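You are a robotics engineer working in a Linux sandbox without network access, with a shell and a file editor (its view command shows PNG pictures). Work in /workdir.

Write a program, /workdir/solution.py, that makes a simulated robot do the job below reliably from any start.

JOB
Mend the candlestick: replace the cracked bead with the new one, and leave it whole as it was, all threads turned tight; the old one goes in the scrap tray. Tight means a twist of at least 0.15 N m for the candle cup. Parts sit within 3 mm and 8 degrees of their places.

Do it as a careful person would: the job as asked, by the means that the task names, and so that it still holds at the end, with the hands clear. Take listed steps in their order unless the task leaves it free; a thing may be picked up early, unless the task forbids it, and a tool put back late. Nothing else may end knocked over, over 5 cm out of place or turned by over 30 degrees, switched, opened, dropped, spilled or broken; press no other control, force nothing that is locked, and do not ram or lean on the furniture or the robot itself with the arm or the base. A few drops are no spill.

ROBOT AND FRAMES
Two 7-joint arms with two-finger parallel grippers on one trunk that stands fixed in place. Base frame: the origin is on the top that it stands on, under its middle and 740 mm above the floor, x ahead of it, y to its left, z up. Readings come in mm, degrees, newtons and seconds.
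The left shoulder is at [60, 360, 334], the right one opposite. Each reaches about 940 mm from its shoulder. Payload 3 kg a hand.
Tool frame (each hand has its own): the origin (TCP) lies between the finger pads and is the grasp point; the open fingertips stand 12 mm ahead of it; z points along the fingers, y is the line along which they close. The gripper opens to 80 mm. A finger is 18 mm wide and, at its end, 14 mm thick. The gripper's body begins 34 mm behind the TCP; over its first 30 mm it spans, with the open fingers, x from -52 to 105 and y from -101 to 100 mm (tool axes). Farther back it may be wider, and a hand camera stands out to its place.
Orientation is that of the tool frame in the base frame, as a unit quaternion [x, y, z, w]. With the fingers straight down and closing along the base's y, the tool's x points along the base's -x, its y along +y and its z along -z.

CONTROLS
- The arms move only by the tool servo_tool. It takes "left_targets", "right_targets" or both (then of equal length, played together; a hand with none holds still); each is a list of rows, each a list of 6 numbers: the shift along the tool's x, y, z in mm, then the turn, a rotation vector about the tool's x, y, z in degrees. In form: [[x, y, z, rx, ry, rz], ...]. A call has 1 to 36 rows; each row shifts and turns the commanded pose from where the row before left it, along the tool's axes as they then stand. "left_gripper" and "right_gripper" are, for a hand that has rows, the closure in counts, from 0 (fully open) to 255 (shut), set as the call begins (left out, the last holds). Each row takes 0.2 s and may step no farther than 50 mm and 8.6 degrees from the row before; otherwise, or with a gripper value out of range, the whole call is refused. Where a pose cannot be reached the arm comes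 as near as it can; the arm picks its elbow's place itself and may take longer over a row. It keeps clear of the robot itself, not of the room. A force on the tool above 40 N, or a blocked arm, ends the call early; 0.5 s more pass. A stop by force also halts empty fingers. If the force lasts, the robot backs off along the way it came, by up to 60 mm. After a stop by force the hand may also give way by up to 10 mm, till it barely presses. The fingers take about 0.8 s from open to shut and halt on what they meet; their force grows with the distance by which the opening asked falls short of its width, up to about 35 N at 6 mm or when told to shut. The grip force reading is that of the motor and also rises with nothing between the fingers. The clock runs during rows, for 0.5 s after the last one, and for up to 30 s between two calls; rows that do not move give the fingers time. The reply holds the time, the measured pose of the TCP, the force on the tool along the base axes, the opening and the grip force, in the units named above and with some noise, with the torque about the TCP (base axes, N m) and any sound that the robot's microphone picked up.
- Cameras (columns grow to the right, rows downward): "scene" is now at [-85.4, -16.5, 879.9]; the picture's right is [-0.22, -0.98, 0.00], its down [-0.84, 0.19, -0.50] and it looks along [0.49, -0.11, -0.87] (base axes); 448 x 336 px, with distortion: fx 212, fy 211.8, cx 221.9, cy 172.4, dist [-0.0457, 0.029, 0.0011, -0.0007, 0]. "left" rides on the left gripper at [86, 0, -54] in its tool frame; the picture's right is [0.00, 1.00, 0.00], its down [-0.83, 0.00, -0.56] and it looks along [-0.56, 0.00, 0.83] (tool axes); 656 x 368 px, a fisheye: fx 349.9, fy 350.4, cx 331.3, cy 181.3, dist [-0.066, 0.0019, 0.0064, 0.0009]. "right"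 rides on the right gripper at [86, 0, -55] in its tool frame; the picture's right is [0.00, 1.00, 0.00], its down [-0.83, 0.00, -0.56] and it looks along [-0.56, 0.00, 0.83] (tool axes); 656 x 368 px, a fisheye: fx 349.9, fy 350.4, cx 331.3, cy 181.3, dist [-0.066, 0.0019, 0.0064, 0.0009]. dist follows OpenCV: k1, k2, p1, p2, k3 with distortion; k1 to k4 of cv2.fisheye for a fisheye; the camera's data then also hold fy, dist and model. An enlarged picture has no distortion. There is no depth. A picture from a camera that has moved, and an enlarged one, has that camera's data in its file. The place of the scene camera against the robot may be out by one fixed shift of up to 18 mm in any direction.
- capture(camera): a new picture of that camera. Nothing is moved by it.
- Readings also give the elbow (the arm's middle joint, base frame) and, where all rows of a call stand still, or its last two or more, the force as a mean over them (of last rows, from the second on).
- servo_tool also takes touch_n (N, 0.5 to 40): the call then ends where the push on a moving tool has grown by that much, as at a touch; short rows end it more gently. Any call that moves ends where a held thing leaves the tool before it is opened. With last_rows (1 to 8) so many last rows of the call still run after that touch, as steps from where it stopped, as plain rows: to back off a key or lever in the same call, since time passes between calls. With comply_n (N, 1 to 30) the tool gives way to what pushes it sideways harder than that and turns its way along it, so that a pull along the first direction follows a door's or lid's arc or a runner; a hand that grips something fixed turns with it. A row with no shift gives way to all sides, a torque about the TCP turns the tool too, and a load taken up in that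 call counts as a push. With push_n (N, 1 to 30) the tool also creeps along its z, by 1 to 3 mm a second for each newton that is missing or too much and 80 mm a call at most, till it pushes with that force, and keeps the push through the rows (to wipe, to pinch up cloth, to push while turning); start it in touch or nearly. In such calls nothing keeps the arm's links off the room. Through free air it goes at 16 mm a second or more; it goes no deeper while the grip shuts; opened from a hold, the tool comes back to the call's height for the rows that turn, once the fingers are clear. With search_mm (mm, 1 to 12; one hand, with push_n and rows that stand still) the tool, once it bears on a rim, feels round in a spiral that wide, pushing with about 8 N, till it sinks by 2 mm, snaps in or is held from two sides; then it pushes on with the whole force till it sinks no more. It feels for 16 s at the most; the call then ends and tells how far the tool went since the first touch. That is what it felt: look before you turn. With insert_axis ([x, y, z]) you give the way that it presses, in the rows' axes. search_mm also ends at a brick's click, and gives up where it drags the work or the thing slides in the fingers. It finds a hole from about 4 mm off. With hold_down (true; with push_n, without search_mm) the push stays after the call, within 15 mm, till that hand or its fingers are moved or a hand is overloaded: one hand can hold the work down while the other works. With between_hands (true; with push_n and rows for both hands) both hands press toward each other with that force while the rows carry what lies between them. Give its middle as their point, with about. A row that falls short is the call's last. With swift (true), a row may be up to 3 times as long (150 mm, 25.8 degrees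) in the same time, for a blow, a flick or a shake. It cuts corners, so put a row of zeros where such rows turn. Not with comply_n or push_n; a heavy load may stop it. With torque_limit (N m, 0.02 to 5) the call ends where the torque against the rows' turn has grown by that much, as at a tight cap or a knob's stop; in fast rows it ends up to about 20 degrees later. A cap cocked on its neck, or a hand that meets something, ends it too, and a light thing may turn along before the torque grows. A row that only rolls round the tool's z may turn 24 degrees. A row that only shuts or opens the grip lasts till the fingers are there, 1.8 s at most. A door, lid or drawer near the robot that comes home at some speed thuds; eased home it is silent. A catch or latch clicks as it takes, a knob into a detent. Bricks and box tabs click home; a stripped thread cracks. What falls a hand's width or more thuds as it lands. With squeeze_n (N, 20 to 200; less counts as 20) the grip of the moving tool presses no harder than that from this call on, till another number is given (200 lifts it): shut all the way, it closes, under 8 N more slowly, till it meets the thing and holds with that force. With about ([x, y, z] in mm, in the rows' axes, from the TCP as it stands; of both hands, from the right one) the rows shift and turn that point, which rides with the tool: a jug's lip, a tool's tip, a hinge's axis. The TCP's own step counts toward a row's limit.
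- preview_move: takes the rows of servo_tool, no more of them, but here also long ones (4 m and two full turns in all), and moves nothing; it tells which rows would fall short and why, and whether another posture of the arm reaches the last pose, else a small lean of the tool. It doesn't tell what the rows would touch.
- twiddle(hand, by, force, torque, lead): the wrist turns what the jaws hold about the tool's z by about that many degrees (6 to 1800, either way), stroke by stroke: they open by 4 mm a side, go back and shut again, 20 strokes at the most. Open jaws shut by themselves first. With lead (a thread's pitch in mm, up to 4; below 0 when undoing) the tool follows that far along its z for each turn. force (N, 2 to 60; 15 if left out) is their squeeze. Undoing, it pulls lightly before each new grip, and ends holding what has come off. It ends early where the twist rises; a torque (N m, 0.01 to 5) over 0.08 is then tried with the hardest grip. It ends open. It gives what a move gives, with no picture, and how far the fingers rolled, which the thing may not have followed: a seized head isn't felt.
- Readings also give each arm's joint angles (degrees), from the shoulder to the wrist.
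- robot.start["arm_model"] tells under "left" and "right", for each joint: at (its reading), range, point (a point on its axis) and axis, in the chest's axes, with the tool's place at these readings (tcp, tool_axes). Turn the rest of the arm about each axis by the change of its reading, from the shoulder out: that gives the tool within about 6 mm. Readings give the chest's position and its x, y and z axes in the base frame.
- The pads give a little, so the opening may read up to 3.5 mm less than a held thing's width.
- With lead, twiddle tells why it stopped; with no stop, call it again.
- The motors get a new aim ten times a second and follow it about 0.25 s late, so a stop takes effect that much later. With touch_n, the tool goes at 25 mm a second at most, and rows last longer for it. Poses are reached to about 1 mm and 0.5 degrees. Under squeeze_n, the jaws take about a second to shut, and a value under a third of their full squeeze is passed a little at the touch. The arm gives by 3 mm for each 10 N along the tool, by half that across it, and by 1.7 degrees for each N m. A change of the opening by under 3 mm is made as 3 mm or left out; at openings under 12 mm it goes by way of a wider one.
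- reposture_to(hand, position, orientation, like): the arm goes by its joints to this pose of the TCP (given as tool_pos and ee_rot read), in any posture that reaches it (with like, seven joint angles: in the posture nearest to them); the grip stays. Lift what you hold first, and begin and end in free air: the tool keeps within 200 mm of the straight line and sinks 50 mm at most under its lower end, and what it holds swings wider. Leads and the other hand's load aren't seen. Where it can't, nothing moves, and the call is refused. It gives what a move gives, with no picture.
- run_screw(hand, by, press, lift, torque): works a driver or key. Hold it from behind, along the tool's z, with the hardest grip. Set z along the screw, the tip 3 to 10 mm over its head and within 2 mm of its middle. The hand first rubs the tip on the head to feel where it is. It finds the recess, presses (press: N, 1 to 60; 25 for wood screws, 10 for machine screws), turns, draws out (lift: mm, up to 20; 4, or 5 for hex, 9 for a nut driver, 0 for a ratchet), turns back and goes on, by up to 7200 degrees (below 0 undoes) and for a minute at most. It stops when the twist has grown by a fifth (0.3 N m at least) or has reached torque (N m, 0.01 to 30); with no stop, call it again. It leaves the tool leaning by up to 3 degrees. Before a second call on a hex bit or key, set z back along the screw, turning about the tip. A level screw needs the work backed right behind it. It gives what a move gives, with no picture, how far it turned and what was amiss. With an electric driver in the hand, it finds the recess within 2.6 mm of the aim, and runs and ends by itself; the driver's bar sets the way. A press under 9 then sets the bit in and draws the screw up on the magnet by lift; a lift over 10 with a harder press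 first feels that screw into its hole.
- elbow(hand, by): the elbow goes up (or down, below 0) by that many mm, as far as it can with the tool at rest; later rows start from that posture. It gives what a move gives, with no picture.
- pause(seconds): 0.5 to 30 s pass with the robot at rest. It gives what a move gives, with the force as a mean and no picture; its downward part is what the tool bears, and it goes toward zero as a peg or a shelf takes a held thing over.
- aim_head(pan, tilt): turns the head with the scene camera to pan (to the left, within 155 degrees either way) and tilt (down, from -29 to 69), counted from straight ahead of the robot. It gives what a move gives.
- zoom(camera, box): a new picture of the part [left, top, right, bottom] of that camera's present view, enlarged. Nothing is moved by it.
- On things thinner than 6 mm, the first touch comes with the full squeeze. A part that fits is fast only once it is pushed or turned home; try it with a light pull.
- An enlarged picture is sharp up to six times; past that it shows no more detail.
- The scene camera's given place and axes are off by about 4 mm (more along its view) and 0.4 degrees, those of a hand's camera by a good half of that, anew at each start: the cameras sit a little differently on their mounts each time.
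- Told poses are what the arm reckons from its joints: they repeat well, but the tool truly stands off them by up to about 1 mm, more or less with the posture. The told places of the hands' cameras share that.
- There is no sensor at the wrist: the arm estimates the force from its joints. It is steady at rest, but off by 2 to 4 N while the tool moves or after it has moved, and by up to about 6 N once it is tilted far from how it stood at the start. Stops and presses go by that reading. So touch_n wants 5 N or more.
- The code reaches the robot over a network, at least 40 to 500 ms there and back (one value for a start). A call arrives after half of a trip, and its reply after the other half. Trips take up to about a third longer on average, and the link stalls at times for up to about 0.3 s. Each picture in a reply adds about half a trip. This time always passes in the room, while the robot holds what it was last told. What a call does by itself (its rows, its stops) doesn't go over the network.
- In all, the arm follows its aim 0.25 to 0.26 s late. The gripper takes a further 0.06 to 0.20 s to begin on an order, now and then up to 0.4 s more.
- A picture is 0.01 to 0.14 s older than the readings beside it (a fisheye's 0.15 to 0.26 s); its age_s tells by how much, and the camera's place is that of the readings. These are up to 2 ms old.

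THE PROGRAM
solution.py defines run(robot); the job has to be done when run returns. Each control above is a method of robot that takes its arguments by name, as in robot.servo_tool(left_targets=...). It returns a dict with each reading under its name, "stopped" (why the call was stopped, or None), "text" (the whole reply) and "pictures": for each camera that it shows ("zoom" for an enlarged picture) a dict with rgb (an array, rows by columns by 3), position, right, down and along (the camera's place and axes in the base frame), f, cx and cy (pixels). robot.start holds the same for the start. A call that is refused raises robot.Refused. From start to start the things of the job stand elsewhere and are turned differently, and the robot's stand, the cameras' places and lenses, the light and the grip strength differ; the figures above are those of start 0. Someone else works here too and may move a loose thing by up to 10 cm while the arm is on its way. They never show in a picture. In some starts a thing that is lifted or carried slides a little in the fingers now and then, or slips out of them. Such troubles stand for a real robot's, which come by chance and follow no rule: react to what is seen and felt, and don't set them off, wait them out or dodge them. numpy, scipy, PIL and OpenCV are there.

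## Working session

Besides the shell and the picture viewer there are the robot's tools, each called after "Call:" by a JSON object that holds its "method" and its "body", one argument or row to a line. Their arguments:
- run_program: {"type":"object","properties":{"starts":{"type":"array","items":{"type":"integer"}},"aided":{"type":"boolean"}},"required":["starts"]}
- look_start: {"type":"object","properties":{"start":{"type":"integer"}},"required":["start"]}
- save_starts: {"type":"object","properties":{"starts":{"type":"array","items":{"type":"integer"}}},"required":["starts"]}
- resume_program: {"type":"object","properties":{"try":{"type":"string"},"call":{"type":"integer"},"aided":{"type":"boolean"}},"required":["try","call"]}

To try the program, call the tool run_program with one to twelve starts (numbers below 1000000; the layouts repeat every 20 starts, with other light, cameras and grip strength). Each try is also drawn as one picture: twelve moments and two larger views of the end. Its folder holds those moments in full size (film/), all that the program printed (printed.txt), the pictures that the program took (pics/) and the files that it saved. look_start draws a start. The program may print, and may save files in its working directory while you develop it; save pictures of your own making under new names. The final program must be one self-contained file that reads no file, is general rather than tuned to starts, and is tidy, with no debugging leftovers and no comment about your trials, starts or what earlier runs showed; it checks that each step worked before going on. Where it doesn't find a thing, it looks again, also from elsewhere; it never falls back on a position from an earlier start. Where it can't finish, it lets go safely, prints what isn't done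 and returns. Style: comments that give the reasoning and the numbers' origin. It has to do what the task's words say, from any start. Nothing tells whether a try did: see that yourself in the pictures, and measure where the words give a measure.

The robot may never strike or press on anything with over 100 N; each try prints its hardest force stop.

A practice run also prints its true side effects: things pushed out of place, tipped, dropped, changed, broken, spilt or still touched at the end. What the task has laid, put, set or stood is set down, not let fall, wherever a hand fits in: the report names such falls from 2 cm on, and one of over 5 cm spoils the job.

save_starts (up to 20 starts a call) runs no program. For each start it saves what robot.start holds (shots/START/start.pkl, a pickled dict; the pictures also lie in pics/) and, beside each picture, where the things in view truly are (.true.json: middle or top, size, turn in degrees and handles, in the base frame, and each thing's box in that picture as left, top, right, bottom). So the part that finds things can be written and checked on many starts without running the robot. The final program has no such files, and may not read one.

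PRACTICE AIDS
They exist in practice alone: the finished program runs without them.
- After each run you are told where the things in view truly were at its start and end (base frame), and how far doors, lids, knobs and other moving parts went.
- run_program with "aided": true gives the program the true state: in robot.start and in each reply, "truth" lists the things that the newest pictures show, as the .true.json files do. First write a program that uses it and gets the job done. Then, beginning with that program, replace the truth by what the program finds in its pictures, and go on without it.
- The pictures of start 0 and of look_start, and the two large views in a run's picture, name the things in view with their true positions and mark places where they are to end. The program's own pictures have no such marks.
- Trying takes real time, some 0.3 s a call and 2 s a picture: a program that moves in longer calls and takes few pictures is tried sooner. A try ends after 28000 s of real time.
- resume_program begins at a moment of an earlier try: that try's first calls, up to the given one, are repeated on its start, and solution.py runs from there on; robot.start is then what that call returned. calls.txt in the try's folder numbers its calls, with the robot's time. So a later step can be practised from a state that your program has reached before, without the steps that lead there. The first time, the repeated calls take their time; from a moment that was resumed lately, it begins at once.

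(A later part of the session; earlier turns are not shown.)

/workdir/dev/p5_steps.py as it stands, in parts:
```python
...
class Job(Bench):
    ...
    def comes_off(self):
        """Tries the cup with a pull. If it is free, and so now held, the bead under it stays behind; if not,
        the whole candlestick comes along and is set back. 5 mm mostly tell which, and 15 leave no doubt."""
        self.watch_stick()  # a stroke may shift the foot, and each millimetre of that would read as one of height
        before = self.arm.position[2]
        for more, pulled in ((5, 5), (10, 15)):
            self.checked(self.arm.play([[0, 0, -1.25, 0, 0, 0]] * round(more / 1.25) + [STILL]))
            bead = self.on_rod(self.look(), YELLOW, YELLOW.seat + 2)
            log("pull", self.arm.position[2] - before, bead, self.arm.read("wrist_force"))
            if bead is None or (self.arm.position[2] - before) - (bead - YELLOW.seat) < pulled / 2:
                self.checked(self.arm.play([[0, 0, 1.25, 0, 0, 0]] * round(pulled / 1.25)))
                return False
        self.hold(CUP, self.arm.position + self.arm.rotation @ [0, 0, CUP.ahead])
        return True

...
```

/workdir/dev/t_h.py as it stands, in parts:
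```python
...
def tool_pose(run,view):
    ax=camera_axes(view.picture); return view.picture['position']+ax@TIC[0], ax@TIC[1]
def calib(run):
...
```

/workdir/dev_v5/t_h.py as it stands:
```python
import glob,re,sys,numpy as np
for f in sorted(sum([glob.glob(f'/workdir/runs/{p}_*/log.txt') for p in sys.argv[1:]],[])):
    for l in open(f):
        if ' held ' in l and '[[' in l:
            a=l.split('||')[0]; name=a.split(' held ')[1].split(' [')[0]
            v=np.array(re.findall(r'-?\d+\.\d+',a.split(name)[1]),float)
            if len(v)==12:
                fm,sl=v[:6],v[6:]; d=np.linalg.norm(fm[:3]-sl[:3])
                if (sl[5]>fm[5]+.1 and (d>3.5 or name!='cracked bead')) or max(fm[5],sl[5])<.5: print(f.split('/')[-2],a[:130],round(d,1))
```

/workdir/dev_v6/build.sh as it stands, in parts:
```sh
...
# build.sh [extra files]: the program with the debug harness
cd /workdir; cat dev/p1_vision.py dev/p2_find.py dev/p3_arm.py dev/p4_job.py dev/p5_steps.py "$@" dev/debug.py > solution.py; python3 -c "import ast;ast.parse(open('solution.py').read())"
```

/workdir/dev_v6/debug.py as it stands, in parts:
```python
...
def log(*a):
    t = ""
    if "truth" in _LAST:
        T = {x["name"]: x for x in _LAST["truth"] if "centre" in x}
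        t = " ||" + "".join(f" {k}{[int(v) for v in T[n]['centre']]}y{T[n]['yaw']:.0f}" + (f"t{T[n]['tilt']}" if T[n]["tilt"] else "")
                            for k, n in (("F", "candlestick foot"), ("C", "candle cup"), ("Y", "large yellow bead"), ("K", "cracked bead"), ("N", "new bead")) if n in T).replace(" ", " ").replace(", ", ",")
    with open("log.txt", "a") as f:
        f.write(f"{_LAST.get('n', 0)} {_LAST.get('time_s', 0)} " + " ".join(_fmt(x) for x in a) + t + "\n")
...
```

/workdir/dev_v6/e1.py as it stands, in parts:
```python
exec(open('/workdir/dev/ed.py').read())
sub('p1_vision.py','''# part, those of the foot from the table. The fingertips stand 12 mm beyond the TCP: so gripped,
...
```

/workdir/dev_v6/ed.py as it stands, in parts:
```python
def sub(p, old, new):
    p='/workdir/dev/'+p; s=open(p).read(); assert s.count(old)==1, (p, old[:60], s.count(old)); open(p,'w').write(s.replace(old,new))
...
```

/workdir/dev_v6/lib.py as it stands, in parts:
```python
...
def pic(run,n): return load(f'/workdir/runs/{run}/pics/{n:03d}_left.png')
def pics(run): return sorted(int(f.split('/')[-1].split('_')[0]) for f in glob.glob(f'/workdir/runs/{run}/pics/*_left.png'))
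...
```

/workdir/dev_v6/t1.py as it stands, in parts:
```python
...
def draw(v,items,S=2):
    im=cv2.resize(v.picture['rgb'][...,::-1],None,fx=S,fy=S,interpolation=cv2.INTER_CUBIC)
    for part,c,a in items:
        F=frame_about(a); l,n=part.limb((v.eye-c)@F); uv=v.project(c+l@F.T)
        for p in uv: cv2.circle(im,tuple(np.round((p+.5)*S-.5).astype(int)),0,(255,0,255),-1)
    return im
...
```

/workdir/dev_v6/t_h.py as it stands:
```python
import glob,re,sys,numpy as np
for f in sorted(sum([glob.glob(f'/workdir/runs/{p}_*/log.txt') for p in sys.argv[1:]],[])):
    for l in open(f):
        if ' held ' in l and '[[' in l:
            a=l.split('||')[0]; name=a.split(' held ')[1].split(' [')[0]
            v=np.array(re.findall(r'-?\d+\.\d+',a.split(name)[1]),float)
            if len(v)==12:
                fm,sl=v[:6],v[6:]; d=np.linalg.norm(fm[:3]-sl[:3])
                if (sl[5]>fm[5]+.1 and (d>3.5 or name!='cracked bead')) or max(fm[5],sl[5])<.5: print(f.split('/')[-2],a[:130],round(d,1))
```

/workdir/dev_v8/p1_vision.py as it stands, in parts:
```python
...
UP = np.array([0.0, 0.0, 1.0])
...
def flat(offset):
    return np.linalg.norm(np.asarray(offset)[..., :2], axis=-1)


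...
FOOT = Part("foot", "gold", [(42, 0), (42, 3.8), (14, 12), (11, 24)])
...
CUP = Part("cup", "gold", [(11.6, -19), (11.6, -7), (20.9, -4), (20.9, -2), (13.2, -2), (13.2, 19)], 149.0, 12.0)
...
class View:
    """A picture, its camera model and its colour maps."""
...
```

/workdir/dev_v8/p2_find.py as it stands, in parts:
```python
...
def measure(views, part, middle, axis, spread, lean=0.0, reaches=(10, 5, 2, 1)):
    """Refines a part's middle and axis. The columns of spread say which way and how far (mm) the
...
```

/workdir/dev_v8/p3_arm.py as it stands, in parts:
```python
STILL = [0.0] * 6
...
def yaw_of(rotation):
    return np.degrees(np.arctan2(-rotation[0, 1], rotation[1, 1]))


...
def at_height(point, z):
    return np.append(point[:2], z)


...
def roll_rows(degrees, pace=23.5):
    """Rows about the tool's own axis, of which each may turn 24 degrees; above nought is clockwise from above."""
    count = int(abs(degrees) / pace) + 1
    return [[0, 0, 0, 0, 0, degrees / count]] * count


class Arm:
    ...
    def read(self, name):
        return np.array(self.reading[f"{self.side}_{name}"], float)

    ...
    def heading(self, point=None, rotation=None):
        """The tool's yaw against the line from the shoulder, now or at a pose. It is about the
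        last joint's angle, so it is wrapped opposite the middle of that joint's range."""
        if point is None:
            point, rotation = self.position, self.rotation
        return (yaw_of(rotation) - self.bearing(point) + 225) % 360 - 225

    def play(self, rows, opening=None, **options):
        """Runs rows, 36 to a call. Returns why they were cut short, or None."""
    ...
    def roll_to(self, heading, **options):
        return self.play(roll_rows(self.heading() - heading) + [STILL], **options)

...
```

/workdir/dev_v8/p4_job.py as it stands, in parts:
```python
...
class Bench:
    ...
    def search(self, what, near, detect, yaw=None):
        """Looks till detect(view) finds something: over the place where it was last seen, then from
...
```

Call:
{"method": "run_program", "body": {
  "starts": [174,179,180,183,187,191,196,197],
  "aided": true
}}

```text
start 174: the program ran to its end; ended at 556 s after 444 calls; force stops 0; side effects: none; picture: runs/028_start174/film.png
truly, at the start (base frame, mm): candlestick foot middle [369.0, -46.0, 70.0], turned 78.0 degrees; large teal bead middle [369.0, -46.0, 41.0], turned 78.0 degrees; large cream bead middle [369.0, -46.0, 66.0], turned 78.0 degrees; new bead middle [350.0, -303.0, 20.0], turned 114.0 degrees; large yellow bead middle [369.0, -46.0, 118.0], turned 78.0 degrees; candle cup middle [369.0, -46.0, 149.0], turned 78.0 degrees; cracked bead middle [369.0, -46.0, 90.0], turned 78.0 degrees; scrap top [293.0, 166.0, 4.0], turned 71.0 degrees; spares tray middle [350.0, -303.0, 11.0], turned 114.0 degrees
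truly, at the end (base frame, mm): candlestick foot middle [378.0, -47.0, 70.0], turned 67.0 degrees; large teal bead middle [378.0, -47.0, 41.0], turned 67.0 degrees; large cream bead middle [378.0, -47.0, 66.0], turned 66.0 degrees; new bead middle [377.0, -47.0, 90.0], turned 120.0 degrees; large yellow bead middle [378.0, -46.0, 118.0], turned 24.0 degrees; candle cup middle [378.0, -47.0, 149.0], turned -36.0 degrees; cracked bead middle [297.0, 165.0, 20.0], turned 85.0 degrees; scrap top [293.0, 166.0, 4.0], turned 71.0 degrees; scrap tray middle [293.0, 166.0, 11.0], turned 71.0 degrees; spares tray middle [350.0, -303.0, 11.0], turned 114.0 degrees
The candlestick is mended, the cup tightened with 0.41 N m.
cpu 7.3

start 179: the program ran to its end; ended at 493 s after 450 calls; force stops 0; side effects: none; picture: runs/028_start179/film.png
truly, at the start (base frame, mm): candlestick foot middle [254.0, -100.0, 70.0], turned 37.0 degrees; large teal bead middle [254.0, -100.0, 41.0], turned 37.0 degrees; large cream bead middle [254.0, -100.0, 66.0], turned 37.0 degrees; new bead middle [278.0, -341.0, 20.0], turned 100.0 degrees; large yellow bead middle [254.0, -100.0, 118.0], turned 37.0 degrees; candle cup middle [254.0, -100.0, 149.0], turned 37.0 degrees; cracked bead middle [254.0, -100.0, 90.0], turned 37.0 degrees; scrap top [363.0, 187.0, 4.0], turned 73.0 degrees; spares tray middle [278.0, -341.0, 11.0], turned 100.0 degrees; scrap tray middle [363.0, 187.0, 11.0], turned 73.0 degrees
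truly, at the end (base frame, mm): candlestick foot middle [258.0, -101.0, 70.0], turned 30.0 degrees; large teal bead middle [258.0, -101.0, 41.0], turned 30.0 degrees; large cream bead middle [258.0, -101.0, 66.0], turned 29.0 degrees; new bead middle [258.0, -102.0, 90.0], turned 98.0 degrees; large yellow bead middle [258.0, -102.0, 118.0], turned 26.0 degrees; candle cup middle [258.0, -101.0, 149.0], turned -83.0 degrees; cracked bead middle [368.0, 187.0, 20.0], turned 36.0 degrees; scrap top [363.0, 187.0, 4.0], turned 73.0 degrees; scrap tray middle [363.0, 187.0, 11.0], turned 73.0 degrees
The candlestick is mended, the cup tightened with 0.48 N m.
cpu 7.1

start 180: the program ran to its end; ended at 499 s after 450 calls; force stops 1, the hardest at 40 N; side effects: none; picture: runs/028_start180/film.png
truly, at the start (base frame, mm): candlestick foot middle [407.0, -84.0, 70.0], turned 126.0 degrees; large teal bead middle [407.0, -84.0, 41.0], turned 126.0 degrees; large cream bead middle [407.0, -84.0, 66.0], turned 126.0 degrees; new bead middle [300.0, -305.0, 20.0], turned 119.0 degrees; large yellow bead middle [407.0, -84.0, 118.0], turned 126.0 degrees; candle cup middle [407.0, -84.0, 149.0], turned 126.0 degrees; cracked bead middle [407.0, -84.0, 90.0], turned 126.0 degrees; scrap top [413.0, 116.0, 4.0], turned 129.0 degrees; spares tray middle [300.0, -305.0, 11.0], turned 119.0 degrees; scrap tray middle [413.0, 116.0, 11.0], turned 129.0 degrees
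truly, at the end (base frame, mm): candlestick foot middle [406.0, -88.0, 70.0], turned 102.0 degrees; large teal bead middle [406.0, -89.0, 41.0], turned 101.0 degrees; large cream bead middle [406.0, -89.0, 66.0], turned 101.0 degrees; new bead middle [406.0, -89.0, 90.0], turned 108.0 degrees; large yellow bead middle [406.0, -89.0, 118.0], turned 92.0 degrees; candle cup middle [406.0, -88.0, 149.0], turned -65.0 degrees; cracked bead middle [417.0, 116.0, 20.0], turned 136.0 degrees; scrap top [413.0, 115.0, 4.0], turned 129.0 degrees; scrap tray middle [413.0, 115.0, 11.0], turned 129.0 degrees; spares tray middle [300.0, -305.0, 11.0], turned 119.0 degrees
Setback: stopped in row 1 (left hand): the force on the tool passed its limit at 40 N (the readings are from after the stop); the commanded pose is now the measured one
The candlestick is mended, the cup tightened with 0.34 N m.
cpu 7.6

start 183: the program ran to its end; ended at 594 s after 457 calls; force stops 0; side effects: none; picture: runs/028_start183/film.png
truly, at the start (base frame, mm): candlestick foot middle [231.0, -49.0, 70.0], turned 119.0 degrees; large teal bead middle [231.0, -49.0, 41.0], turned 119.0 degrees; new bead middle [323.0, -297.0, 20.0], turned 97.0 degrees; candle cup middle [231.0, -49.0, 149.0], turned 119.0 degrees; scrap top [289.0, 270.0, 4.0], turned 124.0 degrees
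truly, at the end (base frame, mm): candlestick foot middle [229.0, -49.0, 70.0], turned 113.0 degrees; large teal bead middle [229.0, -49.0, 41.0], turned 113.0 degrees; large cream bead middle [229.0, -49.0, 66.0], turned 112.0 degrees; new bead middle [228.0, -48.0, 90.0], turned 95.0 degrees; large yellow bead middle [228.0, -49.0, 118.0], turned 111.0 degrees; candle cup middle [229.0, -49.0, 149.0], turned -21.0 degrees; cracked bead middle [296.0, 270.0, 20.0], turned 122.0 degrees; scrap top [289.0, 270.0, 4.0], turned 124.0 degrees; scrap tray middle [289.0, 270.0, 11.0], turned 124.0 degrees; spares tray middle [323.0, -297.0, 11.0], turned 97.0 degrees
The candlestick is mended, the cup tightened with 0.44 N m.
cpu 7.2

start 187: the program ran to its end; ended at 653 s after 545 calls; force stops 0; side effects: none; picture: runs/028_start187/film.png
truly, at the start (base frame, mm): candlestick foot middle [285.0, -95.0, 70.0], turned 131.0 degrees; large teal bead middle [285.0, -95.0, 41.0], turned 131.0 degrees; large cream bead middle [285.0, -95.0, 66.0], turned 131.0 degrees; new bead middle [374.0, -309.0, 20.0], turned 100.0 degrees; large yellow bead middle [285.0, -95.0, 118.0], turned 131.0 degrees; candle cup middle [285.0, -95.0, 149.0], turned 131.0 degrees; cracked bead middle [285.0, -95.0, 90.0], turned 131.0 degrees; scrap top [278.0, 153.0, 4.0], turned 79.0 degrees; spares tray middle [374.0, -309.0, 11.0], turned 100.0 degrees; scrap tray middle [278.0, 153.0, 11.0], turned 79.0 degrees
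truly, at the end (base frame, mm): candlestick foot middle [288.0, -95.0, 70.0], turned 123.0 degrees; large teal bead middle [288.0, -95.0, 41.0], turned 123.0 degrees; large cream bead middle [288.0, -95.0, 66.0], turned 122.0 degrees; new bead middle [289.0, -95.0, 90.0], turned 90.0 degrees; large yellow bead middle [289.0, -95.0, 118.0], turned 156.0 degrees; candle cup middle [288.0, -95.0, 149.0], turned 160.0 degrees; cracked bead middle [284.0, 148.0, 20.0], turned 94.0 degrees; scrap top [278.0, 153.0, 4.0], turned 79.0 degrees; scrap tray middle [278.0, 153.0, 11.0], turned 79.0 degrees; spares tray middle [374.0, -309.0, 11.0], turned 100.0 degrees
Setback: the new bead is not where it lay
Setback: the cup slipped from the fingers
The candlestick is mended, the cup tightened with 0.36 N m.
cpu 15.0

start 191: the program ran to its end; ended at 537 s after 493 calls; force stops 0; side effects: none; picture: runs/028_start191/film.png
truly, at the start (base frame, mm): candlestick foot middle [384.0, -109.0, 70.0], turned 76.0 degrees; large teal bead middle [384.0, -109.0, 41.0], turned 76.0 degrees; large cream bead middle [384.0, -109.0, 66.0], turned 76.0 degrees; new bead middle [312.0, -283.0, 20.0], turned 93.0 degrees; large yellow bead middle [384.0, -109.0, 118.0], turned 76.0 degrees; candle cup middle [384.0, -109.0, 149.0], turned 76.0 degrees; cracked bead middle [384.0, -109.0, 90.0], turned 76.0 degrees; scrap top [317.0, 203.0, 4.0], turned 85.0 degrees; spares tray middle [312.0, -283.0, 11.0], turned 93.0 degrees
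truly, at the end (base frame, mm): candlestick foot middle [387.0, -111.0, 70.0], turned 75.0 degrees; large teal bead middle [387.0, -111.0, 41.0], turned 75.0 degrees; large cream bead middle [387.0, -111.0, 66.0], turned 75.0 degrees; new bead middle [387.0, -111.0, 90.0], turned 102.0 degrees; large yellow bead middle [387.0, -111.0, 118.0], turned 84.0 degrees; candle cup middle [387.0, -111.0, 149.0], turned -43.0 degrees; cracked bead middle [321.0, 203.0, 20.0], turned 64.0 degrees; scrap top [317.0, 204.0, 4.0], turned 85.0 degrees; scrap tray middle [317.0, 204.0, 11.0], turned 85.0 degrees; spares tray middle [312.0, -283.0, 11.0], turned 93.0 degrees
Setback: the cup is not on the rod
The candlestick is mended, the cup tightened with 0.46 N m.
cpu 7.5

start 196: the program ran to its end; ended at 523 s after 451 calls; force stops 0; side effects: none; picture: runs/028_start196/film.png
truly, at the start (base frame, mm): candlestick foot middle [174.0, -131.0, 70.0], turned 139.0 degrees; large teal bead middle [174.0, -131.0, 41.0], turned 139.0 degrees; new bead middle [329.0, -274.0, 20.0], turned 103.0 degrees; candle cup middle [174.0, -131.0, 149.0], turned 139.0 degrees; cracked bead middle [174.0, -131.0, 90.0], turned 139.0 degrees; scrap top [266.0, 207.0, 4.0], turned 120.0 degrees; spares tray middle [329.0, -274.0, 11.0], turned 103.0 degrees
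truly, at the end (base frame, mm): candlestick foot middle [171.0, -137.0, 70.0], turned 132.0 degrees; large teal bead middle [171.0, -137.0, 41.0], turned 131.0 degrees; large cream bead middle [171.0, -137.0, 66.0], turned 131.0 degrees; new bead middle [172.0, -137.0, 90.0], turned 101.0 degrees; large yellow bead middle [171.0, -137.0, 118.0], turned 116.0 degrees; candle cup middle [171.0, -137.0, 149.0], turned -29.0 degrees; cracked bead middle [271.0, 205.0, 20.0], turned 135.0 degrees; scrap top [266.0, 207.0, 4.0], turned 120.0 degrees; scrap tray middle [266.0, 207.0, 11.0], turned 120.0 degrees; spares tray middle [329.0, -274.0, 11.0], turned 103.0 degrees
The candlestick is mended, the cup tightened with 0.45 N m.
cpu 7.0

start 197: the program ran to its end; ended at 689 s after 465 calls; force stops 0; side effects: none; picture: runs/028_start197/film.png
truly, at the start (base frame, mm): candlestick foot middle [222.0, -221.0, 70.0], turned 136.0 degrees; large teal bead middle [222.0, -221.0, 41.0], turned 136.0 degrees; large cream bead middle [222.0, -221.0, 66.0], turned 136.0 degrees; new bead middle [391.0, -300.0, 20.0], turned 112.0 degrees; large yellow bead middle [222.0, -221.0, 118.0], turned 136.0 degrees; candle cup middle [222.0, -221.0, 149.0], turned 136.0 degrees; cracked bead middle [222.0, -221.0, 90.0], turned 136.0 degrees; scrap top [326.0, 195.0, 4.0], turned 119.0 degrees; spares tray middle [391.0, -300.0, 11.0], turned 112.0 degrees; scrap tray middle [326.0, 195.0, 11.0], turned 119.0 degrees
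truly, at the end (base frame, mm): candlestick foot middle [223.0, -219.0, 70.0], turned 133.0 degrees; large teal bead middle [223.0, -219.0, 41.0], turned 133.0 degrees; large cream bead middle [223.0, -219.0, 66.0], turned 132.0 degrees; new bead middle [224.0, -219.0, 90.0], turned 81.0 degrees; large yellow bead middle [224.0, -219.0, 118.0], turned 137.0 degrees; candle cup middle [223.0, -219.0, 149.0], turned -21.0 degrees; cracked bead middle [330.0, 194.0, 20.0], turned 154.0 degrees; scrap top [326.0, 195.0, 4.0], turned 119.0 degrees; scrap tray middle [326.0, 195.0, 11.0], turned 119.0 degrees; spares tray middle [391.0, -300.0, 11.0], turned 112.0 degrees
The candlestick is mended, the cup tightened with 0.47 N m.
cpu 7.4
```

```bash
cd /workdir && python3 - <<'E'
import re,glob,numpy as np,collections
R=collections.defaultdict(list)
for f in sorted(glob.glob('runs/028_*/log.txt')):
    L=open(f).read().split('\n')
    for i,l in enumerate(L):
        if ' PULL ' in l:
            w=l.split('||')[0].replace('[',' ').replace(']',' ').split()
            F=re.search(r'F\[(\S+),(\S+),(\d+)\]',l); C=re.search(r'C\[(\S+),(\S+),(\d+)\]',l)
            gap=int(C.group(3))-int(F.group(3))
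            R[w[3],'free' if gap>87 else 'eng'].append((w[4],L[i-1].split('||')[0].split()[-1],w[-1]))
for k,v in sorted(R.items()): print(k,len(v),' '.join('/'.join(x) for x in v))
E
for s in 180 191; do echo == $s; grep -v "veto\| plan " runs/028_start$s/log.txt | grep -B7 -A7 SETBACK | sed 's/ J .*||/ ||/; s/ K\[.*//' | cut -c1-230; done
```

```text
('15', 'eng') 23 1.35/0.56/-9.10 1.15/0.60/-8.00 4.35/0.43/-8.10 1.06/0.60/-7.30 3.39/0.51/-8.80 0.61/0.62/-10.30 1.00/0.58/-8.70 1.62/0.60/-8.80 1.68/0.60/-7.60 1.85/0.60/-7.10 0.81/0.59/-7.70 0.44/0.60/-6.40 0.63/0.63/-7.50 0.89/0.61/-6.90 0.60/0.61/-8.20 0.58/0.63/-8.00 1.39/0.62/-7.60 0.46/0.59/-7.30 1.76/0.61/-7.80 0.67/0.58/-6.90 2.88/0.47/-8.50 0.96/0.61/-8.80 2.92/0.49/-8.70
('15', 'free') 8 15.79/0.93/-2.60 15.76/0.72/0.30 15.10/0.75/-1.90 15.08/0.80/-1.50 16.28/0.82/-2.20 14.70/0.81/-1.80 15.76/0.72/-1.60 14.99/0.75/-3.50
('5', 'eng') 23 0.52/0.58/-7.70 0.58/0.58/-8.30 2.14/0.57/-8.00 0.48/0.60/-6.60 1.50/0.59/-6.00 -0.19/0.61/-7.80 0.56/0.61/-8.50 1.61/0.61/-8.30 0.77/0.59/-7.80 0.98/0.60/-6.50 0.10/0.60/-6.40 0.41/0.61/-6.50 -0.17/0.61/-7.00 0.49/0.60/-5.20 0.04/0.61/-7.70 -0.33/0.63/-7.50 0.71/0.62/-7.20 -0.36/0.59/-7.00 0.77/0.60/-7.20 0.47/0.58/-7.90 0.76/0.58/-7.40 -0.28/0.61/-7.20 1.72/0.58/-9.20
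('5', 'free') 8 5.53/0.63/-1.80 4.95/0.64/0.60 5.34/0.66/-3.30 4.93/0.64/-1.10 6.10/0.65/-3.90 6.13/0.66/-1.70 5.81/0.63/-2.40 5.28/0.64/-2.70
== 180
401 455.4 step -62.93 0.06 -0.01 [1.20 2.20 23.90] [407.30 -85.90 159.20] || F[407,-86,70]y111 C[407,-86,149]y-28 Y[407,-87,118]y101
402 456.1 step -68.84 0.01 0.00 [1.90 3.00 23.50] [407.30 -86.00 159.20] || F[407,-86,70]y111 C[407,-86,149]y-33 Y[407,-87,118]y101
403 456.9 step -74.68 0.15 0.02 [0.10 1.10 23.20] [407.30 -86.00 159.20] || F[407,-86,70]y111 C[407,-86,149]y-39 Y[407,-87,118]y101
404 457.7 step -80.62 0.22 0.07 [1.20 1.80 22.00] [407.30 -86.10 159.20] || F[407,-87,70]y110 C[407,-87,149]y-45 Y[407,-87,118]y101
405 458.5 step -86.17 0.38 0.14 [-0.50 -0.50 21.60] [407.30 -86.30 159.20] || F[407,-87,70]y110 C[407,-87,149]y-50 Y[407,-87,118]y101
406 459.3 step -92.74 0.07 0.18 [0.70 -1.80 22.60] [406.30 -87.10 159.50] || F[406,-87,70]y109 C[406,-87,149]y-54 Y[406,-88,118]y100
407 460.3 !! servo_tool [stopped in row 1 (left hand): the force on the tool passed its limit at 40 N (the readings are from after the stop); the commanded pose is now the measured one] [13.90 21.70 38.80 123.30 -20.60 41.30 -81.6
407 460.3 SETBACK Setback('stopped in row 1 (left hand): the force on the tool passed its limit at 40 N (the readings are from after the stop); the commanded pose is now the measured one') || F[406,-87,70]y109 C[406,-87,149]y-55 Y
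413 467.3 on_rod cup [0.14 0.03 149.22] 0.77 || F[406,-87,70]y109 C[406,-87,149]y-55 Y[406,-88,118]y100
416 468.5 on_rod cup [0.19 0.00 148.59] 0.75 || F[406,-87,70]y109 C[406,-87,149]y-55 Y[406,-88,118]y100
421 473.0 on_rod cup [-0.16 0.36 148.97] 0.80 || F[406,-87,70]y109 C[406,-87,149]y-55 Y[406,-88,118]y100
425 477.3 clasp 26.80 || F[406,-87,70]y109 C[406,-87,149]y-55 Y[406,-88,118]y100
427 478.9 step 69.33 0.26 0.21 [-1.00 1.50 11.20] [406.60 -86.90 159.70] || F[406,-87,70]y108 C[406,-87,149]y-57 Y[406,-88,118]y98
428 479.7 step 63.31 0.29 0.25 [-2.40 2.40 14.40] [406.60 -86.60 159.50] || F[406,-87,70]y106 C[406,-87,149]y-60 Y[406,-87,118]y96
429 480.5 step 62.38 0.22 0.26 [0.80 1.80 15.10] [406.90 -86.80 159.50] || F[407,-87,70]y105 C[407,-87,149]y-60 Y[407,-88,118]y95
== 191
284 324.2 stroke 240 [-0.20 1.60 3.30] -0.09 || F[385,-112,70]y77 C[385,-112,154]y113 Y[385,-112,118]y87
288 326.7 on_rod yellow bead [0.13 0.36 120.39] 0.62 || F[385,-111,72]y77 C[385,-111,157]y113 Y[385,-111,121]y87
288 326.7 PULL 5 0.71 3.10 120.39 [0.20 -0.50 -7.20] || F[385,-111,72]y77 C[385,-111,157]y113 Y[385,-111,121]y87
290 329.3 on_rod yellow bead [0.09 0.36 130.51] 0.62 || F[385,-111,83]y77 C[385,-112,168]y113 Y[386,-112,132]y88
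290 329.3 PULL 15 1.39 13.90 130.51 [0.10 0.40 -7.60] || F[385,-111,83]y77 C[385,-112,168]y113 Y[386,-112,132]y88
295 334.6 on_rod cup [-0.02 -0.01 154.07] 0.77 || F[385,-111,70]y77 C[385,-111,154]y113 Y[386,-111,118]y88
300 340.1 on_rod cup [0.09 -0.25 153.01] 0.34 || F[385,-111,70]y77 C[385,-111,154]y113 Y[386,-111,118]y88
300 340.1 SETBACK Setback('the cup is not on the rod') || F[385,-111,70]y77 C[385,-111,154]y113 Y[386,-111,118]y88
306 346.8 on_rod cup [0.07 0.05 154.36] 0.75 || F[385,-111,70]y77 C[385,-111,154]y113 Y[386,-111,118]y88
309 348.0 on_rod cup [0.07 0.07 154.22] 0.75 || F[385,-111,70]y77 C[385,-111,154]y113 Y[386,-111,118]y88
314 351.6 on_rod cup [-0.04 0.06 154.17] 0.83 || F[385,-111,70]y77 C[385,-111,154]y113 Y[386,-111,118]y88
315 353.8 clasp 27.20 || F[385,-111,70]y77 C[385,-111,154]y113 Y[385,-111,118]y88
317 357.4 stroke 240 [-0.20 -1.20 6.90] 0.06 || F[385,-111,70]y77 C[385,-111,154]y-126 Y[385,-111,118]y87
321 363.9 on_rod cup [-0.02 0.03 153.38] 0.84 || F[386,-111,70]y77 C[386,-111,154]y-126 Y[386,-111,118]y88
325 368.1 clasp 27.20 || F[386,-111,70]y77 C[386,-111,154]y-126 Y[386,-111,118]y88
```

```bash
cd /workdir && sed -n 293,302p runs/028_start191/calls.txt; python3 - <<'E'
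import sys; sys.path.insert(0,'/workdir/dev')
src=open('/workdir/dev/t_h.py').read().split("if __name__")[0]; exec(src)
run='028_start191'; mount,wood,n0,stick=calib(run)
ims=[]
for n in pics(run):
    v=View(pic(run,n),wood,mount); p,R=tool_pose(run,v)
    if n<300 or n>380 or flat(p-stick)>20 or p[2]>175: continue
    s,_,sh=measure([v],FOOT,at_height(p,0),UP,np.diag([30,30,0]),reaches=(4,2,1))
    m,_,c=measure([v],CUP,at_height(s,154.1),UP,np.diag([.15,.15,3]),reaches=(5,2,1))
    print(n,np.round(p,1),round(yaw_of(R)),np.round(s,1),round(sh,2),round(m[2],2),round(c,2),v.picture['age_s'])
    if c<.5 or (ims and len(ims)<2): ims.append(draw(v,[(FOOT,s,UP),(CUP,m,UP)])[200:736,400:950])
if ims: cv2.imwrite('pics/x191.png',np.hstack(ims))
E
```

```text
293 333.6 s preview_move
294 334.6 s servo_tool
295 334.7 s capture
296 334.9 s preview_move
297 334.9 s preview_move
298 336.9 s servo_tool
299 340.1 s servo_tool
300 340.1 s capture
301 341.1 s servo_tool
302 343.6 s pause
318 [ 386.  -111.1  166.6] 20 [ 385.8 -111.2    0. ] 0.81 154.93 0.53 0.225
322 [ 385.6 -111.4  165.9] 140 [ 385.9 -111.4    0. ] 0.81 154.23 0.43 0.226
324 [ 385.2 -111.   168.7] 140 [ 385.1 -109.8    0. ] 0.69 156.12 0.29 0.228
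337 [ 386.5 -110.1  165.9] 20 [ 387.  -109.5    0. ] 0.81 153.07 0.36 0.215
352 [ 386.8 -109.8  166.3] 20 [ 386.1 -110.5    0. ] 0.79 154.18 0.83 0.226
359 [ 386.6 -109.6  165.7] 20 [ 387.2 -110.3    0. ] 0.81 153.39 0.83 0.231
370 [ 388.7 -110.1  164.8] 20 [ 387.2 -110.6    0. ] 0.8 152.69 0.81 0.235
380 [ 388.1 -109.9  163.2] 20 [ 387.1 -110.3    0. ] 0.8 151.54 0.81 0.239
```

```bash
cd /workdir && python3 - <<'E'
import sys; sys.path.insert(0,'/workdir/dev')
src=open('/workdir/dev/t_h.py').read().split("if __name__")[0]; exec(src)
run='028_start191'; mount,wood,n0,stick=calib(run)
ims=[]
for n in (337,352):
    v=View(pic(run,n),wood,mount); p,R=tool_pose(run,v)
    s,_,sh=measure([v],FOOT,at_height(p,0),UP,np.diag([30,30,0]),reaches=(4,2,1))
    m,_,c=measure([v],CUP,at_height(s,154.1),UP,np.diag([.15,.15,3]),reaches=(5,2,1))
    ims.append(draw(v,[(FOOT,s,UP),(CUP,m,UP)])[150:650,380:980])
cv2.imwrite('pics/x191.png',np.hstack(ims))
E
```

```text
(no output)
```

View /workdir/pics/x191.png

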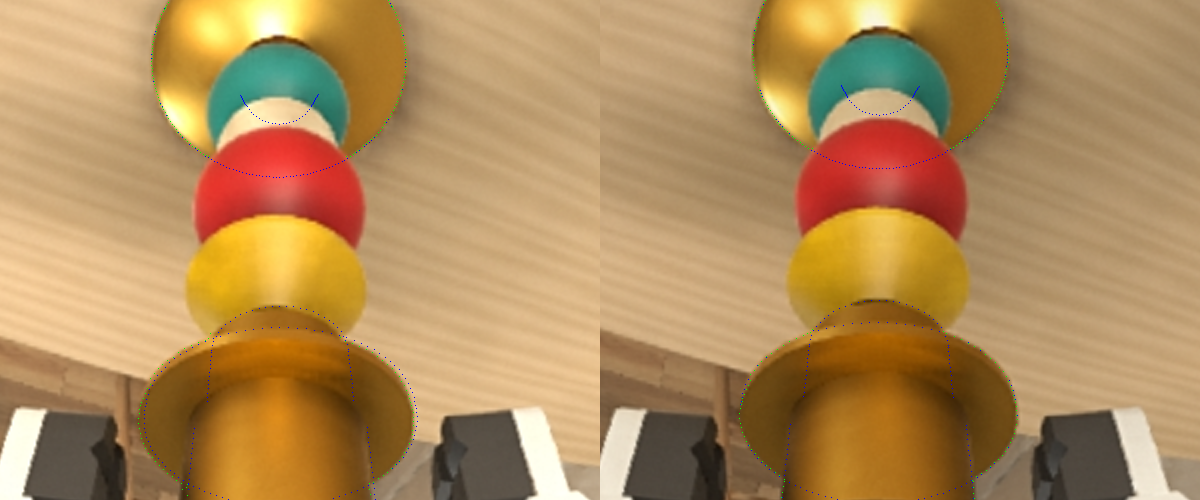

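```bash
cd /workdir && python3 - <<'E'
exec(open('dev/ed.py').read())
sub('p3_arm.py','''        return self.play(roll_rows(self.heading() - heading) + [STILL], **options)''',
'''        """So fast a roll takes longer to die away, and a picture may be 0.26 s older than its readings."""
        return self.play(roll_rows(self.heading() - heading) + [STILL] * 3, **options)''')
sub('p5_steps.py','< pulled / 2:','< 0.6 * pulled:')
E
sh dev/build.sh
```

```text
(no output)
```

Call:
{"method": "run_program", "body": {
  "starts": [200,201,202,203,204,205,206,207,208,209,210,211],
  "aided": true
}}

```text
start 200: the program ran to its end; ended at 487 s after 431 calls; force stops 0; side effects: none; picture: runs/029_start200/film.png
truly, at the start (base frame, mm): candlestick foot middle [407.0, -84.0, 70.0], turned 126.0 degrees; large teal bead middle [407.0, -84.0, 41.0], turned 126.0 degrees; large cream bead middle [407.0, -84.0, 66.0], turned 126.0 degrees; new bead middle [300.0, -305.0, 20.0], turned 119.0 degrees; large yellow bead middle [407.0, -84.0, 118.0], turned 126.0 degrees; candle cup middle [407.0, -84.0, 149.0], turned 126.0 degrees; cracked bead middle [407.0, -84.0, 90.0], turned 126.0 degrees; scrap top [413.0, 116.0, 4.0], turned 129.0 degrees; scrap tray middle [413.0, 116.0, 11.0], turned 129.0 degrees; spares tray middle [300.0, -305.0, 11.0], turned 119.0 degrees
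truly, at the end (base frame, mm): candlestick foot middle [408.0, -81.0, 70.0], turned 118.0 degrees; large teal bead middle [408.0, -81.0, 41.0], turned 118.0 degrees; large cream bead middle [408.0, -81.0, 66.0], turned 117.0 degrees; new bead middle [407.0, -81.0, 90.0], turned 127.0 degrees; large yellow bead middle [408.0, -82.0, 118.0], turned 110.0 degrees; candle cup middle [408.0, -81.0, 149.0], turned -36.0 degrees; cracked bead middle [416.0, 117.0, 20.0], turned 136.0 degrees; scrap top [413.0, 116.0, 4.0], turned 129.0 degrees; scrap tray middle [413.0, 116.0, 11.0], turned 129.0 degrees; spares tray middle [300.0, -305.0, 11.0], turned 119.0 degrees
The candlestick is mended, the cup tightened with 0.51 N m.
cpu 10.3

start 201: the program ran to its end; ended at 592 s after 461 calls; force stops 0; side effects: none; picture: runs/029_start201/film.png
truly, at the start (base frame, mm): candlestick foot middle [257.0, -63.0, 70.0], turned 81.0 degrees; large teal bead middle [257.0, -63.0, 41.0], turned 81.0 degrees; large cream bead middle [257.0, -63.0, 66.0], turned 81.0 degrees; new bead middle [301.0, -309.0, 20.0], turned 109.0 degrees; large yellow bead middle [257.0, -63.0, 118.0], turned 81.0 degrees; candle cup middle [257.0, -63.0, 149.0], turned 81.0 degrees; cracked bead middle [257.0, -63.0, 90.0], turned 81.0 degrees; scrap top [290.0, 125.0, 4.0], turned 65.0 degrees; spares tray middle [301.0, -309.0, 11.0], turned 109.0 degrees; scrap tray middle [290.0, 125.0, 11.0], turned 65.0 degrees
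truly, at the end (base frame, mm): candlestick foot middle [261.0, -69.0, 70.0], turned 77.0 degrees; large teal bead middle [261.0, -68.0, 41.0], turned 76.0 degrees; large cream bead middle [261.0, -68.0, 66.0], turned 76.0 degrees; new bead middle [261.0, -69.0, 90.0], turned 112.0 degrees; large yellow bead middle [261.0, -69.0, 118.0], turned 70.0 degrees; candle cup middle [261.0, -69.0, 149.0], turned 63.0 degrees; cracked bead middle [295.0, 122.0, 20.0], turned 73.0 degrees; scrap top [290.0, 125.0, 4.0], turned 65.0 degrees; scrap tray middle [290.0, 125.0, 11.0], turned 65.0 degrees; spares tray middle [301.0, -309.0, 11.0], turned 109.0 degrees
Setback: the yellow bead is not where it lay
The candlestick is mended, the cup tightened with 0.45 N m.
cpu 11.6

start 202: the program ran to its end; ended at 566 s after 434 calls; force stops 0; side effects: none; picture: runs/029_start202/film.png
truly, at the start (base frame, mm): candlestick foot middle [222.0, -39.0, 70.0], turned 61.0 degrees; large teal bead middle [222.0, -39.0, 41.0], turned 61.0 degrees; new bead middle [341.0, -234.0, 20.0], turned 58.0 degrees; candle cup middle [222.0, -39.0, 149.0], turned 61.0 degrees; cracked bead middle [222.0, -39.0, 90.0], turned 61.0 degrees; scrap top [239.0, 191.0, 4.0], turned 66.0 degrees; scrap tray middle [239.0, 191.0, 11.0], turned 66.0 degrees
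truly, at the end (base frame, mm): candlestick foot middle [229.0, -39.0, 70.0], turned 53.0 degrees; large teal bead middle [230.0, -39.0, 41.0], turned 52.0 degrees; large cream bead middle [230.0, -39.0, 66.0], turned 52.0 degrees; new bead middle [230.0, -39.0, 90.0], turned 37.0 degrees; large yellow bead middle [230.0, -39.0, 118.0], turned 36.0 degrees; candle cup middle [229.0, -39.0, 149.0], turned -37.0 degrees; cracked bead middle [244.0, 186.0, 20.0], turned 26.0 degrees; scrap top [239.0, 191.0, 4.0], turned 66.0 degrees; spares tray middle [341.0, -234.0, 11.0], turned 58.0 degrees; scrap tray middle [239.0, 191.0, 11.0], turned 66.0 degrees
The candlestick is mended, the cup tightened with 0.50 N m.
cpu 10.4

start 203: the program ran to its end; ended at 545 s after 439 calls; force stops 0; side effects: none; picture: runs/029_start203/film.png
truly, at the start (base frame, mm): candlestick foot middle [231.0, -49.0, 70.0], turned 119.0 degrees; large teal bead middle [231.0, -49.0, 41.0], turned 119.0 degrees; new bead middle [323.0, -297.0, 20.0], turned 97.0 degrees; candle cup middle [231.0, -49.0, 149.0], turned 119.0 degrees; cracked bead middle [231.0, -49.0, 90.0], turned 119.0 degrees; scrap top [289.0, 270.0, 4.0], turned 124.0 degrees; spares tray middle [323.0, -297.0, 11.0], turned 97.0 degrees; scrap tray middle [289.0, 270.0, 11.0], turned 124.0 degrees
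truly, at the end (base frame, mm): candlestick foot middle [228.0, -47.0, 70.0], turned 111.0 degrees; large teal bead middle [228.0, -47.0, 41.0], turned 110.0 degrees; large cream bead middle [228.0, -47.0, 66.0], turned 110.0 degrees; new bead middle [228.0, -47.0, 90.0], turned 95.0 degrees; large yellow bead middle [228.0, -48.0, 118.0], turned 34.0 degrees; candle cup middle [228.0, -47.0, 149.0], turned 24.0 degrees; cracked bead middle [292.0, 270.0, 20.0], turned -179.0 degrees; scrap top [289.0, 270.0, 4.0], turned 124.0 degrees; scrap tray middle [289.0, 270.0, 11.0], turned 124.0 degrees; spares tray middle [323.0, -297.0, 11.0], turned 97.0 degrees
The candlestick is mended, the cup tightened with 0.55 N m.
cpu 10.0

start 204: the program ran to its end; ended at 528 s after 433 calls; force stops 0; side effects: none; picture: runs/029_start204/film.png
truly, at the start (base frame, mm): candlestick foot middle [282.0, -28.0, 70.0], turned 87.0 degrees; large teal bead middle [282.0, -28.0, 41.0], turned 87.0 degrees; new bead middle [256.0, -348.0, 20.0], turned 68.0 degrees; candle cup middle [282.0, -28.0, 149.0], turned 87.0 degrees; cracked bead middle [282.0, -28.0, 90.0], turned 87.0 degrees; scrap top [225.0, 179.0, 4.0], turned 91.0 degrees
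truly, at the end (base frame, mm): candlestick foot middle [282.0, -21.0, 70.0], turned 76.0 degrees; large teal bead middle [282.0, -21.0, 41.0], turned 75.0 degrees; large cream bead middle [282.0, -21.0, 66.0], turned 75.0 degrees; new bead middle [281.0, -21.0, 90.0], turned 72.0 degrees; large yellow bead middle [281.0, -21.0, 118.0], turned 72.0 degrees; candle cup middle [282.0, -21.0, 149.0], turned -29.0 degrees; cracked bead middle [228.0, 177.0, 20.0], turned 34.0 degrees; scrap top [225.0, 179.0, 4.0], turned 91.0 degrees; scrap tray middle [225.0, 179.0, 11.0], turned 91.0 degrees
The candlestick is mended, the cup tightened with 0.39 N m.
cpu 10.0

start 205: the program ran to its end; ended at 523 s after 429 calls; force stops 0; side effects: none; picture: runs/029_start205/film.png
truly, at the start (base frame, mm): candlestick foot middle [224.0, -85.0, 70.0], turned 90.0 degrees; large teal bead middle [224.0, -85.0, 41.0], turned 90.0 degrees; large cream bead middle [224.0, -85.0, 66.0], turned 90.0 degrees; new bead middle [322.0, -327.0, 20.0], turned 82.0 degrees; large yellow bead middle [224.0, -85.0, 118.0], turned 90.0 degrees; candle cup middle [224.0, -85.0, 149.0], turned 90.0 degrees; cracked bead middle [224.0, -85.0, 90.0], turned 90.0 degrees; scrap top [361.0, 142.0, 4.0], turned 102.0 degrees; scrap tray middle [361.0, 142.0, 11.0], turned 102.0 degrees; spares tray middle [322.0, -327.0, 11.0], turned 82.0 degrees
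truly, at the end (base frame, mm): candlestick foot middle [225.0, -83.0, 70.0], turned 85.0 degrees; large teal bead middle [225.0, -83.0, 41.0], turned 85.0 degrees; large cream bead middle [225.0, -83.0, 66.0], turned 84.0 degrees; new bead middle [225.0, -82.0, 90.0], turned 74.0 degrees; large yellow bead middle [226.0, -83.0, 118.0], turned 51.0 degrees; candle cup middle [225.0, -83.0, 149.0], turned -66.0 degrees; cracked bead middle [366.0, 143.0, 20.0], turned 124.0 degrees; scrap top [361.0, 142.0, 4.0], turned 102.0 degrees; scrap tray middle [361.0, 142.0, 11.0], turned 102.0 degrees
The candlestick is mended, the cup tightened with 0.38 N m.
cpu 9.8

start 206: the program ran to its end; ended at 612 s after 452 calls; force stops 0; side effects: none; picture: runs/029_start206/film.png
truly, at the start (base frame, mm): candlestick foot middle [209.0, -52.0, 70.0], turned 115.0 degrees; large teal bead middle [209.0, -52.0, 41.0], turned 115.0 degrees; large cream bead middle [209.0, -52.0, 66.0], turned 115.0 degrees; new bead middle [237.0, -235.0, 20.0], turned 108.0 degrees; candle cup middle [209.0, -52.0, 149.0], turned 115.0 degrees; cracked bead middle [209.0, -52.0, 90.0], turned 115.0 degrees; scrap top [230.0, 224.0, 4.0], turned 58.0 degrees; spares tray middle [237.0, -235.0, 11.0], turned 108.0 degrees; scrap tray middle [230.0, 224.0, 11.0], turned 58.0 degrees
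truly, at the end (base frame, mm): candlestick foot middle [216.0, -47.0, 70.0], turned 105.0 degrees; large teal bead middle [217.0, -47.0, 41.0], turned 106.0 degrees; large cream bead middle [217.0, -47.0, 66.0], turned 106.0 degrees; new bead middle [216.0, -47.0, 90.0], turned 101.0 degrees; large yellow bead middle [216.0, -46.0, 118.0], turned 106.0 degrees; candle cup middle [216.0, -47.0, 149.0], turned -48.0 degrees; cracked bead middle [231.0, 222.0, 20.0], turned 75.0 degrees; scrap top [230.0, 224.0, 4.0], turned 58.0 degrees; scrap tray middle [230.0, 224.0, 11.0], turned 58.0 degrees; spares tray middle [237.0, -235.0, 11.0], turned 108.0 degrees
The candlestick is mended, the cup tightened with 0.49 N m.
cpu 11.1

start 207: the program ran to its end; ended at 551 s after 476 calls; force stops 0; side effects: none; picture: runs/029_start207/film.png
truly, at the start (base frame, mm): candlestick foot middle [285.0, -95.0, 70.0], turned 131.0 degrees; large teal bead middle [285.0, -95.0, 41.0], turned 131.0 degrees; large cream bead middle [285.0, -95.0, 66.0], turned 131.0 degrees; new bead middle [374.0, -309.0, 20.0], turned 100.0 degrees; large yellow bead middle [285.0, -95.0, 118.0], turned 131.0 degrees; candle cup middle [285.0, -95.0, 149.0], turned 131.0 degrees; cracked bead middle [285.0, -95.0, 90.0], turned 131.0 degrees; scrap top [278.0, 153.0, 4.0], turned 79.0 degrees; spares tray middle [374.0, -309.0, 11.0], turned 100.0 degrees; scrap tray middle [278.0, 153.0, 11.0], turned 79.0 degrees
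truly, at the end (base frame, mm): candlestick foot middle [280.0, -89.0, 70.0], turned 130.0 degrees; large teal bead middle [280.0, -89.0, 41.0], turned 130.0 degrees; large cream bead middle [280.0, -89.0, 66.0], turned 129.0 degrees; new bead middle [281.0, -89.0, 90.0], turned 91.0 degrees; large yellow bead middle [280.0, -90.0, 118.0], turned 30.0 degrees; candle cup middle [280.0, -89.0, 149.0], turned 84.0 degrees; cracked bead middle [280.0, 150.0, 20.0], turned 144.0 degrees; scrap top [278.0, 153.0, 4.0], turned 79.0 degrees; scrap tray middle [278.0, 153.0, 11.0], turned 79.0 degrees; spares tray middle [374.0, -309.0, 11.0], turned 100.0 degrees
Setback: the new bead is not where it lay
The candlestick is mended, the cup tightened with 0.35 N m.
cpu 11.5

start 208: the program ran to its end; ended at 561 s after 425 calls; force stops 0; side effects: none; picture: runs/029_start208/film.png
truly, at the start (base frame, mm): candlestick foot middle [243.0, -130.0, 70.0], turned 102.0 degrees; large teal bead middle [243.0, -130.0, 41.0], turned 102.0 degrees; large cream bead middle [243.0, -130.0, 66.0], turned 102.0 degrees; new bead middle [352.0, -317.0, 20.0], turned 105.0 degrees; candle cup middle [243.0, -130.0, 149.0], turned 102.0 degrees; cracked bead middle [243.0, -130.0, 90.0], turned 102.0 degrees; scrap top [348.0, 145.0, 4.0], turned 58.0 degrees; spares tray middle [352.0, -317.0, 11.0], turned 105.0 degrees; scrap tray middle [348.0, 145.0, 11.0], turned 58.0 degrees
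truly, at the end (base frame, mm): candlestick foot middle [240.0, -127.0, 70.0], turned 95.0 degrees; large teal bead middle [240.0, -127.0, 41.0], turned 94.0 degrees; large cream bead middle [240.0, -127.0, 66.0], turned 94.0 degrees; new bead middle [240.0, -128.0, 90.0], turned 81.0 degrees; large yellow bead middle [240.0, -127.0, 118.0], turned 82.0 degrees; candle cup middle [240.0, -127.0, 149.0], turned 94.0 degrees; cracked bead middle [354.0, 144.0, 20.0], turned 101.0 degrees; scrap top [348.0, 144.0, 4.0], turned 58.0 degrees; scrap tray middle [348.0, 144.0, 11.0], turned 58.0 degrees; spares tray middle [352.0, -317.0, 11.0], turned 105.0 degrees
The candlestick is mended, the cup tightened with 0.29 N m.
cpu 9.8

start 209: the program ran to its end; ended at 514 s after 438 calls; force stops 0; side effects: none; picture: runs/029_start209/film.png
truly, at the start (base frame, mm): candlestick foot middle [334.0, -56.0, 70.0], turned 89.0 degrees; large teal bead middle [334.0, -56.0, 41.0], turned 89.0 degrees; large cream bead middle [334.0, -56.0, 66.0], turned 89.0 degrees; new bead middle [296.0, -361.0, 20.0], turned 106.0 degrees; large yellow bead middle [334.0, -56.0, 118.0], turned 89.0 degrees; candle cup middle [334.0, -56.0, 149.0], turned 89.0 degrees; cracked bead middle [334.0, -56.0, 90.0], turned 89.0 degrees; scrap top [296.0, 120.0, 4.0], turned 90.0 degrees
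truly, at the end (base frame, mm): candlestick foot middle [325.0, -60.0, 70.0], turned 86.0 degrees; large teal bead middle [325.0, -60.0, 41.0], turned 86.0 degrees; large cream bead middle [325.0, -60.0, 66.0], turned 85.0 degrees; new bead middle [324.0, -59.0, 90.0], turned 113.0 degrees; large yellow bead middle [324.0, -60.0, 118.0], turned 79.0 degrees; candle cup middle [325.0, -60.0, 149.0], turned -32.0 degrees; cracked bead middle [298.0, 120.0, 20.0], turned 69.0 degrees; scrap top [296.0, 120.0, 4.0], turned 90.0 degrees; scrap tray middle [296.0, 120.0, 11.0], turned 90.0 degrees
The candlestick is mended, the cup tightened with 0.46 N m.
cpu 10.2

start 210: the program ran to its end; ended at 549 s after 443 calls; force stops 0; side effects: none; picture: runs/029_start210/film.png
truly, at the start (base frame, mm): candlestick foot middle [193.0, -4.0, 70.0], turned 77.0 degrees; large teal bead middle [193.0, -4.0, 41.0], turned 77.0 degrees; new bead middle [309.0, -300.0, 20.0], turned 98.0 degrees; candle cup middle [193.0, -4.0, 149.0], turned 77.0 degrees; cracked bead middle [193.0, -4.0, 90.0], turned 77.0 degrees; scrap top [333.0, 180.0, 4.0], turned 65.0 degrees; scrap tray middle [333.0, 180.0, 11.0], turned 65.0 degrees; spares tray middle [309.0, -300.0, 11.0], turned 98.0 degrees
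truly, at the end (base frame, mm): candlestick foot middle [188.0, -6.0, 70.0], turned 67.0 degrees; large teal bead middle [188.0, -6.0, 41.0], turned 67.0 degrees; large cream bead middle [188.0, -6.0, 66.0], turned 66.0 degrees; new bead middle [188.0, -5.0, 90.0], turned 86.0 degrees; large yellow bead middle [188.0, -6.0, 118.0], turned 20.0 degrees; candle cup middle [188.0, -6.0, 149.0], turned -64.0 degrees; cracked bead middle [338.0, 181.0, 20.0], turned 100.0 degrees; scrap top [333.0, 180.0, 4.0], turned 65.0 degrees; scrap tray middle [333.0, 180.0, 11.0], turned 65.0 degrees; spares tray middle [309.0, -300.0, 11.0], turned 98.0 degrees
The candlestick is mended, the cup tightened with 0.41 N m.
cpu 10.3

start 211: the program ran to its end; ended at 573 s after 456 calls; force stops 0; side effects: none; picture: runs/029_start211/film.png
truly, at the start (base frame, mm): candlestick foot middle [384.0, -109.0, 70.0], turned 76.0 degrees; large teal bead middle [384.0, -109.0, 41.0], turned 76.0 degrees; large cream bead middle [384.0, -109.0, 66.0], turned 76.0 degrees; new bead middle [312.0, -283.0, 20.0], turned 93.0 degrees; large yellow bead middle [384.0, -109.0, 118.0], turned 76.0 degrees; candle cup middle [384.0, -109.0, 149.0], turned 76.0 degrees; cracked bead middle [384.0, -109.0, 90.0], turned 76.0 degrees; scrap top [317.0, 203.0, 4.0], turned 85.0 degrees; spares tray middle [312.0, -283.0, 11.0], turned 93.0 degrees; scrap tray middle [317.0, 203.0, 11.0], turned 85.0 degrees
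truly, at the end (base frame, mm): candlestick foot middle [389.0, -114.0, 70.0], turned 68.0 degrees; large teal bead middle [389.0, -115.0, 41.0], turned 67.0 degrees; large cream bead middle [389.0, -115.0, 66.0], turned 66.0 degrees; new bead middle [389.0, -113.0, 90.0], turned 96.0 degrees; large yellow bead middle [389.0, -114.0, 118.0], turned 61.0 degrees; candle cup middle [389.0, -114.0, 149.0], turned -77.0 degrees; cracked bead middle [321.0, 202.0, 20.0], turned 68.0 degrees; scrap top [317.0, 203.0, 4.0], turned 85.0 degrees; scrap tray middle [317.0, 203.0, 11.0], turned 85.0 degrees; spares tray middle [312.0, -283.0, 11.0], turned 93.0 degrees
The candlestick is mended, the cup tightened with 0.54 N m.
cpu 9.9
```

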